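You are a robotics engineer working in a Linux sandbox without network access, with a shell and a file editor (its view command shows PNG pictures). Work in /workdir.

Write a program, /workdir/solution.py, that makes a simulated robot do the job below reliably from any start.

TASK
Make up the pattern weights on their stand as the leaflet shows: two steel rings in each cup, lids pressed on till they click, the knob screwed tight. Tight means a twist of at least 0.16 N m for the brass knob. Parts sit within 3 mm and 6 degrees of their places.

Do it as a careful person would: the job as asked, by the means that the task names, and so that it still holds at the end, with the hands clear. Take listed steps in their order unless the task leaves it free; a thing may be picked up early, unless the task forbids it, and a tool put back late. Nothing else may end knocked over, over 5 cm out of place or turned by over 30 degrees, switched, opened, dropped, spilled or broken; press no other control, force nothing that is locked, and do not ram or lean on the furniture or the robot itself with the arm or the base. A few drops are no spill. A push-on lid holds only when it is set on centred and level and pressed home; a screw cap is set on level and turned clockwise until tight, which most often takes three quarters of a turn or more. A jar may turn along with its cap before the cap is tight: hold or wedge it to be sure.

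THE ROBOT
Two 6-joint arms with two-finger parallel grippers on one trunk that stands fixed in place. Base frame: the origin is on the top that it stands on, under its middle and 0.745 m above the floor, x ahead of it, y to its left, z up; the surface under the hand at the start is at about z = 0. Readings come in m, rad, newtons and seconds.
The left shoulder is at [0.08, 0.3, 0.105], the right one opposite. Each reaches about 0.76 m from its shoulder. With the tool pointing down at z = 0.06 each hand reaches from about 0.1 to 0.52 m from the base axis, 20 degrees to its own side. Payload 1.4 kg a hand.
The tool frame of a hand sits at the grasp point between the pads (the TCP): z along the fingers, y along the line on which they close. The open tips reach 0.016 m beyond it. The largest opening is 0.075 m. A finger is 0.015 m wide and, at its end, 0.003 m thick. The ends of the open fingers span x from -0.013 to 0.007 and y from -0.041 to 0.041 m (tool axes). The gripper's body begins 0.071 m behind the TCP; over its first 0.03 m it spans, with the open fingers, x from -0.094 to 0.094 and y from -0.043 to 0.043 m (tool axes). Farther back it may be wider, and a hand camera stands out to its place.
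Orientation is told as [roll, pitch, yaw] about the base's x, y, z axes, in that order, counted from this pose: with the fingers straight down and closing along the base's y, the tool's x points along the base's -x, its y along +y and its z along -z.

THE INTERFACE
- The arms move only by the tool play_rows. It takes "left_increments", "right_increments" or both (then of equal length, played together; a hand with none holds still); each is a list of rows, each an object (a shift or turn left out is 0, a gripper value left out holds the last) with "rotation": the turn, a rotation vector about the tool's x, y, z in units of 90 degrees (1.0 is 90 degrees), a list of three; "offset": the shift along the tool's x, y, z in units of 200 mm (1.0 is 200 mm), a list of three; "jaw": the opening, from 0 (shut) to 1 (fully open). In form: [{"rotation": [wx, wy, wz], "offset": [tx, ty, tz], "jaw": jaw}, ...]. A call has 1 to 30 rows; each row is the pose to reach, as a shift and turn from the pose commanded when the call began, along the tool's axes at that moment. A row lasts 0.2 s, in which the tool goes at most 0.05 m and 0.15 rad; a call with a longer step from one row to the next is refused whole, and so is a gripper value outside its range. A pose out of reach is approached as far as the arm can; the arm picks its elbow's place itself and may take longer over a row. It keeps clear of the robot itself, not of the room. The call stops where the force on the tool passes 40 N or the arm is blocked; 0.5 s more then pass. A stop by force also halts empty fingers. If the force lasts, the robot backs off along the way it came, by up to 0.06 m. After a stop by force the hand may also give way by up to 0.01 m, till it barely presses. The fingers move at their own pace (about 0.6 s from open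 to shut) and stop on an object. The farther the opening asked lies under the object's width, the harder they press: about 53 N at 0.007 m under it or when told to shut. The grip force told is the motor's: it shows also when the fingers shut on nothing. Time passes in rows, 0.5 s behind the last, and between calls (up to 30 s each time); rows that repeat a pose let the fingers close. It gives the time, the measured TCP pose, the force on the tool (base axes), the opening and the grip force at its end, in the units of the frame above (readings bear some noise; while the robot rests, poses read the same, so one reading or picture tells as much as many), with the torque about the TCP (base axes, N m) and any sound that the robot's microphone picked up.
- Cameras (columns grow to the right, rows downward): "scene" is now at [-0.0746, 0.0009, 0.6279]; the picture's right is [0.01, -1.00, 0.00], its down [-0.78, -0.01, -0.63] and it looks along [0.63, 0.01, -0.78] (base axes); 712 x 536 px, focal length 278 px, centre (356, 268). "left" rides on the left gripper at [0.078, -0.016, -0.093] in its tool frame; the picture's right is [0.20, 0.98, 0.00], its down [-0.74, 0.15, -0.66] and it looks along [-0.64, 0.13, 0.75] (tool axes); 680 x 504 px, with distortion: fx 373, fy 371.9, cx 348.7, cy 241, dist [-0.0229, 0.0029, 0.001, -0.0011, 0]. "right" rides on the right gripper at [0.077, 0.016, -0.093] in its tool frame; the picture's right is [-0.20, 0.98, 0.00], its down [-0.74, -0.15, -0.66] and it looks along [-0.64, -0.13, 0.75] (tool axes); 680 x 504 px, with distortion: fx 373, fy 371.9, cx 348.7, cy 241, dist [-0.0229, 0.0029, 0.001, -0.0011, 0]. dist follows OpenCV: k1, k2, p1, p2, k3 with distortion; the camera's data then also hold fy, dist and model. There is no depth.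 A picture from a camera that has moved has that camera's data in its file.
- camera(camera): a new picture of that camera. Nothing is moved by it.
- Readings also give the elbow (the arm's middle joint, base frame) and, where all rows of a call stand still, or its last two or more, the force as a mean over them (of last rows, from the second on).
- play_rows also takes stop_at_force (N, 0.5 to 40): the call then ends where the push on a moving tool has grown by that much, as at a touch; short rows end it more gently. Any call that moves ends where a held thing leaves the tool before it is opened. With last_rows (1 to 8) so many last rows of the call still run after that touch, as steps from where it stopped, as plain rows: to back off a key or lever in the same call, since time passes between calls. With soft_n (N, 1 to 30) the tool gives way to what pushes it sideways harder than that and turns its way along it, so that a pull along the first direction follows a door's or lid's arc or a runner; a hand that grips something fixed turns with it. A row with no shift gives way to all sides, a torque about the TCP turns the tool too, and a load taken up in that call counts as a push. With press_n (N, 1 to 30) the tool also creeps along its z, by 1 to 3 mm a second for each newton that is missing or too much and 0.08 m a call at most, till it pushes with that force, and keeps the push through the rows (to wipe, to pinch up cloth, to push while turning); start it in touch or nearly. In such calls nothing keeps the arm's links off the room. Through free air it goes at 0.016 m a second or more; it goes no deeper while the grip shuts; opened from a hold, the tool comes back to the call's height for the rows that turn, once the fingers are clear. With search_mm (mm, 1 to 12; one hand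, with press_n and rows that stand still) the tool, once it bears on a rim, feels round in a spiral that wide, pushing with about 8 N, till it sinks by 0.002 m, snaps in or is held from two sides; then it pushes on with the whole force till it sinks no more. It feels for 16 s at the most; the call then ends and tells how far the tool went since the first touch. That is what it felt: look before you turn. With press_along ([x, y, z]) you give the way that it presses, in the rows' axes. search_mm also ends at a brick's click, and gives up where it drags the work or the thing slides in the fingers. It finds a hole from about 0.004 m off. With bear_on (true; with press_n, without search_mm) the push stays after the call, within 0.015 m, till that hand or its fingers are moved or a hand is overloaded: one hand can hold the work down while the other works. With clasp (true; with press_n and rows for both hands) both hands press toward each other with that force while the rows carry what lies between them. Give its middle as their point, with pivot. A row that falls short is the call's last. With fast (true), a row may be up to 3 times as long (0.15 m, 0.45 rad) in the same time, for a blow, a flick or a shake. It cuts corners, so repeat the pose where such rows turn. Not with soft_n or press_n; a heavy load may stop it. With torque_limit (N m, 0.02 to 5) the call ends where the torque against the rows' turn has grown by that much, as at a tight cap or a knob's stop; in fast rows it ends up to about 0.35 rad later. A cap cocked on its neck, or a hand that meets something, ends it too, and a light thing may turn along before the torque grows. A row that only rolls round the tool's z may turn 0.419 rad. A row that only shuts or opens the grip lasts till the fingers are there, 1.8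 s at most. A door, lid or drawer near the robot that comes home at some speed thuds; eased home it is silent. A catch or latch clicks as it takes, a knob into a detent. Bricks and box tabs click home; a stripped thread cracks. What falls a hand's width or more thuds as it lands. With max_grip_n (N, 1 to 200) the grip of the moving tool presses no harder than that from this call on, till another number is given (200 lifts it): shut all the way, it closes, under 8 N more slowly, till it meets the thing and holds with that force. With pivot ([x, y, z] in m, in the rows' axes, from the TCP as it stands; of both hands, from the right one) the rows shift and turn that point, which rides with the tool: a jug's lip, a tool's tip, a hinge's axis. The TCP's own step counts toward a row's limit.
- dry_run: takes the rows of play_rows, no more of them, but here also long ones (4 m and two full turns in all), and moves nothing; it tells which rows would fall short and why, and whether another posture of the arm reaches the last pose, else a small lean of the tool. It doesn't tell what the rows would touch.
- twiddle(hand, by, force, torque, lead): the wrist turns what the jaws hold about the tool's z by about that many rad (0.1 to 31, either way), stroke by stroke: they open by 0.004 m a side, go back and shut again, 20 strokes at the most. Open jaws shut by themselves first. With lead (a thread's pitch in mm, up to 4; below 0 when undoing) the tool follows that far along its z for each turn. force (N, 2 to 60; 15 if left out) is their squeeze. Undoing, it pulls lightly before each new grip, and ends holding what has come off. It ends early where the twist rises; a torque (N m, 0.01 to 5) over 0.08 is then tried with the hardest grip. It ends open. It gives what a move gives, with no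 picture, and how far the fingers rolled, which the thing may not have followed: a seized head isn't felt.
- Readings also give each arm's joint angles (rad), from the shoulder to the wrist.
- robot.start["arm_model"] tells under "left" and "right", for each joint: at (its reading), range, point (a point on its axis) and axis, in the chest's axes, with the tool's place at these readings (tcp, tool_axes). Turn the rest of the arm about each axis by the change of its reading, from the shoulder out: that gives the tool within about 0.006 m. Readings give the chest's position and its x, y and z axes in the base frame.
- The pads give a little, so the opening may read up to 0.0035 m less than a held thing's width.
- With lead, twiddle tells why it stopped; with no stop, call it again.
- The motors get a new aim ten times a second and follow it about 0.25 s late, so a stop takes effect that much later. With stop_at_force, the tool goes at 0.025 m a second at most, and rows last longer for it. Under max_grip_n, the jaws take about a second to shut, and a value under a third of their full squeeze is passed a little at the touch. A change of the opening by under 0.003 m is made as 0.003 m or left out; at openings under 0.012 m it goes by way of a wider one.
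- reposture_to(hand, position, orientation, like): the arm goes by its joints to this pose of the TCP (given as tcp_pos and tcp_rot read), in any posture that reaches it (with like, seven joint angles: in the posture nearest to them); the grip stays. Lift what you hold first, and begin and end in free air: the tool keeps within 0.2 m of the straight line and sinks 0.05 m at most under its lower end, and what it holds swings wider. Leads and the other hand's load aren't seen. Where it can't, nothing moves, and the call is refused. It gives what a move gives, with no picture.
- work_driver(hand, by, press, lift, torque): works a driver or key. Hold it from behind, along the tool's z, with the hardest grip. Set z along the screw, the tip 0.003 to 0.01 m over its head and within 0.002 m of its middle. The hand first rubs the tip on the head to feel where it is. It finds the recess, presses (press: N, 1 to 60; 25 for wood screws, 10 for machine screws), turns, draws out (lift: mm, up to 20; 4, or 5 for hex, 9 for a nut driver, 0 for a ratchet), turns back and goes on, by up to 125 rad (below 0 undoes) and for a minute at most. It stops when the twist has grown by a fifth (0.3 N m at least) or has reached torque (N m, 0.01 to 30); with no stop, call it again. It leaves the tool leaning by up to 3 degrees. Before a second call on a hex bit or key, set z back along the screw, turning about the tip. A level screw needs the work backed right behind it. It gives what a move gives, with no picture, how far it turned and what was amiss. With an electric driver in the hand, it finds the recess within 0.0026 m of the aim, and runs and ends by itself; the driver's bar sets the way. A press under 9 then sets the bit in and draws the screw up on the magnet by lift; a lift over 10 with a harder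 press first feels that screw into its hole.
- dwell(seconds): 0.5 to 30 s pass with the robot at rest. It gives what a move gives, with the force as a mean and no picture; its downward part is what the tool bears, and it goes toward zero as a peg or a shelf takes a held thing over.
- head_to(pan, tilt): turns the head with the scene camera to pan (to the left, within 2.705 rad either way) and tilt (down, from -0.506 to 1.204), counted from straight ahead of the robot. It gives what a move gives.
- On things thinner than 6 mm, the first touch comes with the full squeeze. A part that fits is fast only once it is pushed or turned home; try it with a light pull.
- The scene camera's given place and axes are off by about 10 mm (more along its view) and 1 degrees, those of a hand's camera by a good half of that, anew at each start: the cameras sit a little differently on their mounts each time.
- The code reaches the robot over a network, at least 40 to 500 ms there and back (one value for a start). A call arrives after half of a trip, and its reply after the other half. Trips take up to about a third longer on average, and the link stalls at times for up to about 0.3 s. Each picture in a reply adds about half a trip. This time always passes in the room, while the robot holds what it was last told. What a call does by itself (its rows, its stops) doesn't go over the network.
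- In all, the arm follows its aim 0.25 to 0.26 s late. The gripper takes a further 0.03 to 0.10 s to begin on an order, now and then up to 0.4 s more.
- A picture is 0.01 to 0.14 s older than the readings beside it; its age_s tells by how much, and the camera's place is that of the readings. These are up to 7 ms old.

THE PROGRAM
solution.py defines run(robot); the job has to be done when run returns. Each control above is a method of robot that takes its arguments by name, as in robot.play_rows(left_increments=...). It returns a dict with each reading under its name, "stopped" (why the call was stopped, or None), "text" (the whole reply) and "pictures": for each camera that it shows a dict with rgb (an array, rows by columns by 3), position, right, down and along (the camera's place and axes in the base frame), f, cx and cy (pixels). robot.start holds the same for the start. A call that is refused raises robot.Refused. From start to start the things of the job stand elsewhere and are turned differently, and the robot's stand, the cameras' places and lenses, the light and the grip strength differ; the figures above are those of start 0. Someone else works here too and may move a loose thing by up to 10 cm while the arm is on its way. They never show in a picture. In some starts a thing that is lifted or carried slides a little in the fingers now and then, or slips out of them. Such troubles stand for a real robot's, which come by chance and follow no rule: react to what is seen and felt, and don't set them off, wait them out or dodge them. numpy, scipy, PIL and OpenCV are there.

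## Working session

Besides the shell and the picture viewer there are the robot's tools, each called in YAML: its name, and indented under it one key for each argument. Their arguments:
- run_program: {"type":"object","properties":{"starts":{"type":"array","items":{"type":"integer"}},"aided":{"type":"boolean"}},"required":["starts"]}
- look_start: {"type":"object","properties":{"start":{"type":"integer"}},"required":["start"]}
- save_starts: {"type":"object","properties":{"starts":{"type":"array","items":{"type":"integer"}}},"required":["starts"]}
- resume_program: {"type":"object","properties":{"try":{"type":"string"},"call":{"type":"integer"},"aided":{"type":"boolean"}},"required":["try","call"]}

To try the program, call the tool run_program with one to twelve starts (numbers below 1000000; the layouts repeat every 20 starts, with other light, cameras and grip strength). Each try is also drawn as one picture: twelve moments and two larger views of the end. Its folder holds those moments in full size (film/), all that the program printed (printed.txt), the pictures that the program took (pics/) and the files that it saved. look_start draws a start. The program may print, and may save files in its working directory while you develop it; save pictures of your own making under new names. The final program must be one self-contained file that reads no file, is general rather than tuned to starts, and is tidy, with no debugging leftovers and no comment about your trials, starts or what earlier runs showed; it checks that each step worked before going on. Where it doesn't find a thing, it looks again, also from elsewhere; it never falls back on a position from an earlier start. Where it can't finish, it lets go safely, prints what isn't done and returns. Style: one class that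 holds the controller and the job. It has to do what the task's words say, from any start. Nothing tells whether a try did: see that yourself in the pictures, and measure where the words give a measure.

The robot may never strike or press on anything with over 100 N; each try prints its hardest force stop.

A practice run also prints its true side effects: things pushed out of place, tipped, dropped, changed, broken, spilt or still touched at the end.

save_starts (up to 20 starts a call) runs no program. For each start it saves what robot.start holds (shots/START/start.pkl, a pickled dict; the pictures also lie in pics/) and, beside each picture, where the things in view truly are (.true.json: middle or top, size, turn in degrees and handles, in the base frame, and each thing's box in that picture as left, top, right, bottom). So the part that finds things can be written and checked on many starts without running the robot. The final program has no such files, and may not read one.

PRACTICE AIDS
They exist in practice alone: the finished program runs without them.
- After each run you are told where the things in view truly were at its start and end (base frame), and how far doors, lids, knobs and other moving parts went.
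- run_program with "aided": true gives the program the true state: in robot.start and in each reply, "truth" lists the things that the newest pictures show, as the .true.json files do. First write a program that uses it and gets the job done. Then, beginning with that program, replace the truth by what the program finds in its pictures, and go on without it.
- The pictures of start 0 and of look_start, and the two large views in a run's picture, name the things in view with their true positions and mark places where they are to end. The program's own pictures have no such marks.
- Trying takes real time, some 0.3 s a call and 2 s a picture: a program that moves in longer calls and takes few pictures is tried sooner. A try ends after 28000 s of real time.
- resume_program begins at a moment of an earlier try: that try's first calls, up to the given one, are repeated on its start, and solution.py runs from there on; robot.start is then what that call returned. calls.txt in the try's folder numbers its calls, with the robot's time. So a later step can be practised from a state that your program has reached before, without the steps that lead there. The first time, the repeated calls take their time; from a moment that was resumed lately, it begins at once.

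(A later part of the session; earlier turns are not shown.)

run_program:
  starts: [200,201,202,203,204,205,206,207,208,209]
  aided: false

```text
start 200: the program ran to its end; ended at 1816 s after 610 calls; force stops 0; side effects: none; picture: runs/074_start200/film.png
truly, at the start (base frame, m): weight stand middle [0.395, 0.078, 0.083], turned -102.0 degrees; weight cup middle [0.3, 0.301, 0.018], turned -101.0 degrees; steel ring middle [0.324, -0.131, 0.009], turned -91.0 degrees; steel ring middle [0.419, -0.133, 0.009], turned -91.0 degrees; weight cup middle [0.333, 0.482, 0.018], turned -101.0 degrees; steel ring middle [0.323, -0.203, 0.009], turned -91.0 degrees; steel ring middle [0.418, -0.205, 0.009], turned -91.0 degrees; weight cup middle [0.316, 0.391, 0.018], turned -101.0 degrees; steel ring middle [0.322, -0.275, 0.009], turned -91.0 degrees; steel ring middle [0.417, -0.277, 0.009], turned -91.0 degrees; ring pincushion middle [0.415, -0.346, 0.018], turned -91.0 degrees; weight lid middle [0.415, 0.373, 0.012], turned -101.0 degrees; weight lid middle [0.398, 0.282, 0.012], turned -101.0 degrees; weight lid middle [0.431, 0.463, 0.012], turned -101.0 degrees; brass knob middle [0.32, -0.344, 0.015], turned -91.0 degrees; ring tray middle [0.372, -0.237, 0.007], turned -91.0 degrees
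truly, at the end (base frame, m): weight stand middle [0.395, 0.078, 0.083], turned -102.0 degrees; weight cup middle [0.396, 0.078, 0.037], turned -162.0 degrees; weight cup middle [0.395, 0.079, 0.072], turned -162.0 degrees; weight cup middle [0.396, 0.078, 0.106], turned -162.0 degrees; ring pincushion middle [0.396, 0.078, 0.14], turned -33.0 degrees; weight lid middle [0.396, 0.078, 0.052], turned -161.0 degrees; weight lid middle [0.395, 0.079, 0.086], turned -102.0 degrees; weight lid middle [0.396, 0.078, 0.121], turned -162.0 degrees; brass knob middle [0.395, 0.078, 0.165], turned -30.0 degrees; cup tray middle [0.365, 0.382, 0.007], turned -101.0 degrees; ring tray middle [0.372, -0.237, 0.007], turned -91.0 degrees

start 201: the program ran to its end; ended at 1519 s after 556 calls; force stops 0; side effects: none; picture: runs/074_start201/film.png
truly, at the start (base frame, m): weight stand middle [0.356, -0.032, 0.083], turned -82.0 degrees; weight cup middle [0.345, 0.164, 0.018], turned -77.0 degrees; steel ring middle [0.325, -0.211, 0.009], turned -85.0 degrees; steel ring middle [0.42, -0.204, 0.009], turned -85.0 degrees; weight cup middle [0.304, 0.344, 0.018], turned -77.0 degrees; steel ring middle [0.331, -0.283, 0.009], turned -85.0 degrees; steel ring middle [0.426, -0.275, 0.009], turned -85.0 degrees; weight cup middle [0.324, 0.254, 0.018], turned -77.0 degrees; steel ring middle [0.337, -0.355, 0.009], turned -85.0 degrees; steel ring middle [0.431, -0.347, 0.009], turned -85.0 degrees; ring pincushion middle [0.437, -0.416, 0.018], turned -85.0 degrees; weight lid middle [0.422, 0.276, 0.012], turned -77.0 degrees; weight lid middle [0.442, 0.187, 0.012], turned -77.0 degrees; weight lid middle [0.401, 0.366, 0.012], turned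 -77.0 degrees; brass knob middle [0.342, -0.423, 0.015], turned -85.0 degrees; cup tray middle [0.373, 0.265, 0.007], turned -77.0 degrees
truly, at the end (base frame, m): weight stand middle [0.356, -0.032, 0.083], turned -82.0 degrees; weight cup middle [0.356, -0.032, 0.037], turned -82.0 degrees; weight cup middle [0.356, -0.031, 0.072], turned -82.0 degrees; weight cup middle [0.356, -0.031, 0.106], turned -142.0 degrees; ring pincushion middle [0.356, -0.031, 0.14], turned -26.0 degrees; weight lid middle [0.356, -0.032, 0.052], turned -143.0 degrees; weight lid middle [0.356, -0.031, 0.086], turned -142.0 degrees; weight lid middle [0.356, -0.031, 0.121], turned -142.0 degrees; brass knob middle [0.356, -0.032, 0.165], turned -20.0 degrees; ring tray middle [0.384, -0.312, 0.007], turned -85.0 degrees; cup tray middle [0.373, 0.265, 0.007], turned -77.0 degrees

start 202: the program ran to its end; ended at 1905 s after 670 calls; force stops 0; side effects: none; picture: runs/074_start202/film.png
truly, at the start (base frame, m): weight stand middle [0.324, 0.078, 0.083], turned -85.0 degrees; weight cup middle [0.236, 0.266, 0.018], turned -91.0 degrees; steel ring middle [0.295, -0.104, 0.009], turned -103.0 degrees; steel ring middle [0.388, -0.125, 0.009], turned -103.0 degrees; steel ring middle [0.279, -0.174, 0.009], turned -103.0 degrees; steel ring middle [0.372, -0.195, 0.009], turned -103.0 degrees; weight cup middle [0.238, 0.358, 0.018], turned -91.0 degrees; steel ring middle [0.263, -0.244, 0.009], turned -103.0 degrees; steel ring middle [0.356, -0.265, 0.009], turned -103.0 degrees; ring pincushion middle [0.34, -0.333, 0.018], turned -103.0 degrees; weight lid middle [0.338, 0.356, 0.012], turned -91.0 degrees; weight lid middle [0.336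, 0.264, 0.012], turned -91.0 degrees; weight lid middle [0.34, 0.448, 0.012], turned -91.0 degrees; brass knob middle [0.248, -0.312, 0.015], turned -103.0 degrees; ring tray middle [0.32, -0.217, 0.007], turned -103.0 degrees; cup tray middle [0.288, 0.357, 0.007], turned -91.0 degrees
truly, at the end (base frame, m): weight stand middle [0.323, 0.077, 0.083], turned -86.0 degrees; weight cup middle [0.324, 0.077, 0.037], turned 155.0 degrees; weight cup middle [0.324, 0.078, 0.072], turned 155.0 degrees; weight cup middle [0.323, 0.077, 0.106], turned 154.0 degrees; ring pincushion middle [0.324, 0.077, 0.14], turned -41.0 degrees; weight lid middle [0.324, 0.077, 0.052], turned 155.0 degrees; weight lid middle [0.324, 0.078, 0.086], turned -146.0 degrees; weight lid middle [0.323, 0.077, 0.121], turned 155.0 degrees; brass knob middle [0.323, 0.077, 0.165], turned -7.0 degrees; cup tray middle [0.288, 0.357, 0.007], turned -91.0 degrees; ring tray middle [0.321, -0.217, 0.007], turned -103.0 degrees

start 203: the program ran to its end; ended at 1922 s after 654 calls; force stops 0; side effects: none; picture: runs/074_start203/film.png
truly, at the start (base frame, m): weight stand middle [0.288, -0.018, 0.083], turned -95.0 degrees; weight cup middle [0.26, 0.169, 0.018], turned -91.0 degrees; steel ring middle [0.263, -0.229, 0.009], turned -86.0 degrees; steel ring middle [0.357, -0.222, 0.009], turned -86.0 degrees; weight cup middle [0.264, 0.353, 0.018], turned -91.0 degrees; steel ring middle [0.268, -0.301, 0.009], turned -86.0 degrees; steel ring middle [0.363, -0.293, 0.009], turned -86.0 degrees; weight cup middle [0.262, 0.261, 0.018], turned -91.0 degrees; steel ring middle [0.274, -0.372, 0.009], turned -86.0 degrees; steel ring middle [0.368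, -0.365, 0.009], turned -86.0 degrees; ring pincushion middle [0.374, -0.434, 0.018], turned -86.0 degrees; weight lid middle [0.362, 0.258, 0.012], turned -91.0 degrees; weight lid middle [0.36, 0.166, 0.012], turned -91.0 degrees; weight lid middle [0.364, 0.35, 0.012], turned -91.0 degrees; ring tray middle [0.32, -0.33, 0.007], turned -86.0 degrees; cup tray middle [0.312, 0.26, 0.007], turned -91.0 degrees
truly, at the end (base frame, m): weight stand middle [0.349, -0.051, 0.083], turned -93.0 degrees; weight cup middle [0.35, -0.051, 0.037], turned -153.0 degrees; weight cup middle [0.349, -0.052, 0.072], turned 147.0 degrees; weight cup middle [0.349, -0.052, 0.106], turned -93.0 degrees; ring pincushion middle [0.349, -0.051, 0.14], turned -23.0 degrees; weight lid middle [0.35, -0.051, 0.052], turned -153.0 degrees; weight lid middle [0.349, -0.052, 0.086], turned -153.0 degrees; weight lid middle [0.349, -0.052, 0.121], turned -152.0 degrees; brass knob middle [0.349, -0.051, 0.165], turned -12.0 degrees; ring tray middle [0.321, -0.329, 0.007], turned -86.0 degrees; cup tray middle [0.312, 0.26, 0.007], turned -91.0 degrees

start 204: the program ran to its end; ended at 1608 s after 584 calls; force stops 0; side effects: none; picture: runs/074_start204/film.png
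truly, at the start (base frame, m): weight stand middle [0.359, 0.072, 0.083], turned -91.0 degrees; weight cup middle [0.279, 0.299, 0.018], turned -105.0 degrees; steel ring middle [0.29, -0.105, 0.009], turned -88.0 degrees; steel ring middle [0.385, -0.102, 0.009], turned -88.0 degrees; weight cup middle [0.326, 0.477, 0.018], turned -105.0 degrees; steel ring middle [0.293, -0.177, 0.009], turned -88.0 degrees; steel ring middle [0.388, -0.174, 0.009], turned -88.0 degrees; weight cup middle [0.302, 0.388, 0.018], turned -105.0 degrees; steel ring middle [0.295, -0.249, 0.009], turned -88.0 degrees; steel ring middle [0.39, -0.246, 0.009], turned -88.0 degrees; ring pincushion middle [0.393, -0.315, 0.018], turned -88.0 degrees; weight lid middle [0.399, 0.363, 0.012], turned -105.0 degrees; weight lid middle [0.376, 0.274, 0.012], turned -105.0 degrees; weight lid middle [0.423, 0.452, 0.012], turned -105.0 degrees; brass knob middle [0.298, -0.318, 0.015], turned -88.0 degrees; cup tray middle [0.351, 0.375, 0.007], turned -105.0 degrees
truly, at the end (base frame, m): weight stand middle [0.359, 0.072, 0.083], turned -91.0 degrees; weight cup middle [0.359, 0.072, 0.037], turned 150.0 degrees; weight cup middle [0.359, 0.071, 0.072], turned 149.0 degrees; weight cup middle [0.359, 0.071, 0.106], turned 149.0 degrees; ring pincushion middle [0.36, 0.072, 0.14], turned -25.0 degrees; weight lid middle [0.359, 0.072, 0.052], turned 150.0 degrees; weight lid middle [0.359, 0.071, 0.086], turned -151.0 degrees; weight lid middle [0.359, 0.071, 0.121], turned 149.0 degrees; brass knob middle [0.359, 0.072, 0.165], turned -15.0 degrees; cup tray middle [0.351, 0.375, 0.007], turned -105.0 degrees; ring tray middle [0.344, -0.208, 0.007], turned -88.0 degrees

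start 205: the program ran to its end; ended at 1550 s after 588 calls; force stops 0; side effects: none; picture: runs/074_start205/film.png
truly, at the start (base frame, m): weight stand middle [0.387, 0.086, 0.083], turned -78.0 degrees; weight cup middle [0.294, 0.295, 0.018], turned -82.0 degrees; steel ring middle [0.282, -0.138, 0.009], turned -80.0 degrees; steel ring middle [0.375, -0.121, 0.009], turned -80.0 degrees; steel ring middle [0.295, -0.209, 0.009], turned -80.0 degrees; steel ring middle [0.388, -0.191, 0.009], turned -80.0 degrees; weight cup middle [0.282, 0.386, 0.018], turned -82.0 degrees; steel ring middle [0.308, -0.279, 0.009], turned -80.0 degrees; steel ring middle [0.401, -0.262, 0.009], turned -80.0 degrees; ring pincushion middle [0.414, -0.33, 0.018], turned -80.0 degrees; weight lid middle [0.381, 0.4, 0.012], turned -82.0 degrees; weight lid middle [0.393, 0.308, 0.012], turned -82.0 degrees; weight lid middle [0.368, 0.491, 0.012], turned -82.0 degrees; brass knob middle [0.32, -0.347, 0.015], turned -80.0 degrees; ring tray middle [0.35, -0.232, 0.007], turned -80.0 degrees; cup tray middle [0.331, 0.393, 0.007], turned -82.0 degrees
truly, at the end (base frame, m): weight stand middle [0.387, 0.086, 0.083], turned -78.0 degrees; weight cup middle [0.387, 0.085, 0.037], turned -78.0 degrees; weight cup middle [0.387, 0.086, 0.072], turned 162.0 degrees; weight cup middle [0.387, 0.086, 0.106], turned 162.0 degrees; ring pincushion middle [0.387, 0.085, 0.14], turned -25.0 degrees; weight lid middle [0.387, 0.085, 0.052], turned -139.0 degrees; weight lid middle [0.387, 0.086, 0.086], turned -138.0 degrees; weight lid middle [0.387, 0.086, 0.121], turned -138.0 degrees; brass knob middle [0.387, 0.086, 0.165], turned -21.0 degrees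; cup tray middle [0.331, 0.393, 0.007], turned -82.0 degrees; ring tray middle [0.35, -0.232, 0.007], turned -80.0 degrees

start 206: the program ran to its end; ended at 1509 s after 577 calls; force stops 0; side effects: none; picture: runs/074_start206/film.png
truly, at the start (base frame, m): weight stand middle [0.248, -0.024, 0.083], turned -94.0 degrees; weight cup middle [0.198, 0.165, 0.018], turned -94.0 degrees; steel ring middle [0.234, -0.193, 0.009], turned -99.0 degrees; steel ring middle [0.328, -0.209, 0.009], turned -99.0 degrees; weight cup middle [0.212, 0.349, 0.018], turned -94.0 degrees; steel ring middle [0.223, -0.264, 0.009], turned -99.0 degrees; steel ring middle [0.317, -0.28, 0.009], turned -99.0 degrees; weight cup middle [0.205, 0.257, 0.018], turned -94.0 degrees; steel ring middle [0.211, -0.335, 0.009], turned -99.0 degrees; steel ring middle [0.305, -0.351, 0.009], turned -99.0 degrees; ring pincushion middle [0.294, -0.419, 0.018], turned -99.0 degrees; weight lid middle [0.305, 0.249, 0.012], turned -94.0 degrees; weight lid middle [0.298, 0.158, 0.012], turned -94.0 degrees; weight lid middle [0.312, 0.341, 0.012], turned -94.0 degrees; ring tray middle [0.267, -0.305, 0.007], turned -99.0 degrees; cup tray middle [0.255, 0.253, 0.007], turned -94.0 degrees
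truly, at the end (base frame, m): weight stand middle [0.248, -0.024, 0.083], turned -95.0 degrees; weight cup middle [0.249, -0.024, 0.037], turned -155.0 degrees; weight cup middle [0.248, -0.024, 0.072], turned -95.0 degrees; weight cup middle [0.248, -0.024, 0.106], turned 146.0 degrees; ring pincushion middle [0.248, -0.024, 0.14], turned -19.0 degrees; weight lid middle [0.249, -0.024, 0.052], turned -155.0 degrees; weight lid middle [0.248, -0.024, 0.086], turned -156.0 degrees; weight lid middle [0.248, -0.024, 0.121], turned -154.0 degrees; brass knob middle [0.248, -0.024, 0.165], turned 47.0 degrees; ring tray middle [0.267, -0.305, 0.007], turned -99.0 degrees; cup tray middle [0.255, 0.253, 0.007], turned -94.0 degrees

start 207: the program ran to its end; ended at 1546 s after 581 calls; force stops 0; side effects: none; picture: runs/074_start207/film.png
truly, at the start (base frame, m): weight stand middle [0.36, -0.006, 0.083], turned -84.0 degrees; weight cup middle [0.289, 0.191, 0.018], turned -93.0 degrees; steel ring middle [0.3, -0.196, 0.009], turned -89.0 degrees; steel ring middle [0.395, -0.194, 0.009], turned -89.0 degrees; weight cup middle [0.299, 0.375, 0.018], turned -93.0 degrees; steel ring middle [0.301, -0.268, 0.009], turned -89.0 degrees; steel ring middle [0.396, -0.266, 0.009], turned -89.0 degrees; weight cup middle [0.294, 0.283, 0.018], turned -93.0 degrees; steel ring middle [0.303, -0.34, 0.009], turned -89.0 degrees; steel ring middle [0.398, -0.338, 0.009], turned -89.0 degrees; ring pincushion middle [0.399, -0.407, 0.018], turned -89.0 degrees; weight lid middle [0.394, 0.277, 0.012], turned -93.0 degrees; weight lid middle [0.389, 0.185, 0.012], turned -93.0 degrees; weight lid middle [0.399, 0.369, 0.012], turned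 -93.0 degrees; brass knob middle [0.304, -0.409, 0.015], turned -89.0 degrees; cup tray middle [0.344, 0.28, 0.007], turned -93.0 degrees
truly, at the end (base frame, m): weight stand middle [0.359, -0.006, 0.083], turned -84.0 degrees; weight cup middle [0.36, -0.006, 0.037], turned -144.0 degrees; weight cup middle [0.36, -0.005, 0.072], turned 156.0 degrees; weight cup middle [0.359, -0.006, 0.106], turned -84.0 degrees; ring pincushion middle [0.359, -0.006, 0.14], turned -28.0 degrees; weight lid middle [0.36, -0.006, 0.052], turned -144.0 degrees; weight lid middle [0.36, -0.005, 0.086], turned -144.0 degrees; weight lid middle [0.359, -0.006, 0.121], turned -144.0 degrees; brass knob middle [0.359, -0.006, 0.165], turned -22.0 degrees; ring tray middle [0.353, -0.299, 0.007], turned -89.0 degrees; cup tray middle [0.344, 0.28, 0.007], turned -93.0 degrees

start 208: the program ran to its end; ended at 1652 s after 607 calls; force stops 0; side effects: none; picture: runs/074_start208/film.png
truly, at the start (base frame, m): weight stand middle [0.388, 0.019, 0.083], turned -105.0 degrees; weight cup middle [0.343, 0.237, 0.018], turned -79.0 degrees; steel ring middle [0.298, -0.173, 0.009], turned -92.0 degrees; steel ring middle [0.393, -0.176, 0.009], turned -92.0 degrees; weight cup middle [0.307, 0.417, 0.018], turned -79.0 degrees; steel ring middle [0.295, -0.244, 0.009], turned -92.0 degrees; steel ring middle [0.39, -0.248, 0.009], turned -92.0 degrees; weight cup middle [0.325, 0.327, 0.018], turned -79.0 degrees; steel ring middle [0.292, -0.316, 0.009], turned -92.0 degrees; steel ring middle [0.387, -0.32, 0.009], turned -92.0 degrees; ring pincushion middle [0.385, -0.389, 0.018], turned -92.0 degrees; weight lid middle [0.423, 0.347, 0.012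], turned -79.0 degrees; weight lid middle [0.441, 0.256, 0.012], turned -79.0 degrees; weight lid middle [0.405, 0.437, 0.012], turned -79.0 degrees; brass knob middle [0.29, -0.385, 0.015], turned -92.0 degrees; cup tray middle [0.374, 0.337, 0.007], turned -79.0 degrees
truly, at the end (base frame, m): weight stand middle [0.325, 0.031, 0.083], turned -85.0 degrees; weight cup middle [0.325, 0.031, 0.037], turned -144.0 degrees; weight cup middle [0.325, 0.031, 0.072], turned -145.0 degrees; weight cup middle [0.325, 0.031, 0.106], turned -145.0 degrees; ring pincushion middle [0.325, 0.031, 0.14], turned -25.0 degrees; weight lid middle [0.325, 0.031, 0.052], turned -144.0 degrees; weight lid middle [0.325, 0.031, 0.086], turned -145.0 degrees; weight lid middle [0.325, 0.031, 0.121], turned -145.0 degrees; brass knob middle [0.325, 0.031, 0.165], turned -12.0 degrees; cup tray middle [0.374, 0.337, 0.007], turned -79.0 degrees; ring tray middle [0.344, -0.279, 0.007], turned -92.0 degrees

start 209: the program ran to its end; ended at 1709 s after 615 calls; force stops 0; side effects: none; picture: runs/074_start209/film.png
truly, at the start (base frame, m): weight stand middle [0.34, -0.034, 0.083], turned -97.0 degrees; weight cup middle [0.272, 0.156, 0.018], turned -75.0 degrees; steel ring middle [0.264, -0.208, 0.009], turned -102.0 degrees; steel ring middle [0.357, -0.228, 0.009], turned -102.0 degrees; weight cup middle [0.224, 0.334, 0.018], turned -75.0 degrees; steel ring middle [0.25, -0.279, 0.009], turned -102.0 degrees; steel ring middle [0.343, -0.298, 0.009], turned -102.0 degrees; weight cup middle [0.248, 0.245, 0.018], turned -75.0 degrees; steel ring middle [0.235, -0.349, 0.009], turned -102.0 degrees; steel ring middle [0.328, -0.369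, 0.009], turned -102.0 degrees; ring pincushion middle [0.314, -0.436, 0.018], turned -102.0 degrees; weight lid middle [0.345, 0.271, 0.012], turned -75.0 degrees; weight lid middle [0.369, 0.182, 0.012], turned -75.0 degrees; weight lid middle [0.321, 0.36, 0.012], turned -75.0 degrees; cup tray middle [0.296, 0.258, 0.007], turned -75.0 degrees; ring tray middle [0.292, -0.321, 0.007], turned -102.0 degrees
truly, at the end (base frame, m): weight stand middle [0.34, -0.034, 0.083], turned -98.0 degrees; weight cup middle [0.34, -0.034, 0.037], turned -158.0 degrees; weight cup middle [0.34, -0.034, 0.072], turned 142.0 degrees; weight cup middle [0.34, -0.035, 0.106], turned -158.0 degrees; ring pincushion middle [0.339, -0.035, 0.14], turned -31.0 degrees; weight lid middle [0.34, -0.034, 0.052], turned -158.0 degrees; weight lid middle [0.34, -0.034, 0.086], turned -158.0 degrees; weight lid middle [0.34, -0.035, 0.121], turned -158.0 degrees; brass knob middle [0.34, -0.034, 0.165], turned 6.0 degrees; ring tray middle [0.292, -0.321, 0.007], turned -102.0 degrees; cup tray middle [0.296, 0.258, 0.007], turned -75.0 degrees
```

```bash
cd /workdir && cmp solution.py my/final_v3.py && echo same && wc -l solution.py && for d in runs/074_start*; do echo "== $d: printed $(wc -c < $d/printed.txt) bytes; scene pics: $(ls $d/pics/*scene.png 2>/dev/null | wc -l); calls $(wc -l < $d/calls.txt)"; cat $d/printed.txt; done; ls runs/074_start200; cat tools/slips.py
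```

```text
same
1782 solution.py
== runs/074_start200: printed 0 bytes; scene pics: 2; calls 610
== runs/074_start201: printed 0 bytes; scene pics: 2; calls 556
== runs/074_start202: printed 0 bytes; scene pics: 4; calls 670
== runs/074_start203: printed 0 bytes; scene pics: 4; calls 654
== runs/074_start204: printed 0 bytes; scene pics: 3; calls 584
== runs/074_start205: printed 0 bytes; scene pics: 2; calls 588
== runs/074_start206: printed 0 bytes; scene pics: 2; calls 577
== runs/074_start207: printed 0 bytes; scene pics: 2; calls 581
== runs/074_start208: printed 0 bytes; scene pics: 3; calls 607
== runs/074_start209: printed 0 bytes; scene pics: 4; calls 615
calls.txt
film
film.png
pics
printed.txt
solution.py
import glob,re
n=0
for d in sorted(glob.glob('/workdir/runs/0[4-9]*_start*')):
    try: L=open(d+'/log.txt').read().split('\n')
    except FileNotFoundError: continue
    n+=any('calibrated' in l for l in L)
    cur=None
    for i,l in enumerate(L):
        m=re.search(r'fetch (.*?) (left|right) \[(.*?)\]',l)
        if m: cur=m
        if 'left the tool' in l and 'fast' not in l:
            nxt=[x for x in L[i:i+40] if ' fetch ' in x][:1];sk=[x for x in L[i:i+12] if ' seek ' in x][:1]
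            kind='MOUNT' if any('MOUNT F' in x for x in L[i:i+4]) else 'take'
            print(d.split('/')[-1],l.split(']')[0]+']',kind,cur and cur.group(1),cur and cur.group(3),'|',re.findall(r'\[(.*?)\]',sk[0])[1] if sk else '','->',re.findall(r'\[(.*?)\]',nxt[0])[1] if nxt else None, 'thud' if any('thud' in x for x in L[i:i+3]) else '')
print(n,'whole runs')
```

```bash
cd /workdir && for n in 202 203 204 208 209; do echo "== $n"; ls runs/074_start$n/pics/ | grep scene.png; done; head -30 runs/074_start202/calls.txt | cut -c1-260; grep -il "thud" runs/074_start*/calls.txt; grep -n -i "left the tool\|thud\|slip" runs/074_start*/calls.txt | cut -c1-260 | head -40
```

```text
== 202
000_scene.png
009_scene.png
278_scene.png
354_scene.png
== 203
000_scene.png
010_scene.png
062_scene.png
496_scene.png
== 204
000_scene.png
009_scene.png
381_scene.png
== 208
000_scene.png
009_scene.png
031_scene.png
== 209
000_scene.png
009_scene.png
110_scene.png
204_scene.png
1 2.7 s play_rows
2 5.5 s play_rows
3 8.9 s play_rows
4 10.5 s play_rows
5 13.9 s play_rows
6 15.5 s play_rows
7 15.7 s camera
8 21.1 s play_rows
9 22.6 s play_rows
10 22.8 s camera
11 27.3 s play_rows
12 28.8 s play_rows
13 29.1 s camera
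14 35.5 s play_rows
15 37.1 s play_rows
16 37.3 s camera
17 41.4 s play_rows
18 41.6 s camera
19 50.0 s play_rows
20 53.6 s play_rows
21 53.8 s camera
22 56.3 s play_rows
23 57.9 s play_rows
24 58.1 s camera
25 65.4 s play_rows
26 66.8 s play_rows
27 68.4 s play_rows
28 68.6 s camera
29 75.0 s play_rows
30 76.5 s play_rows
```

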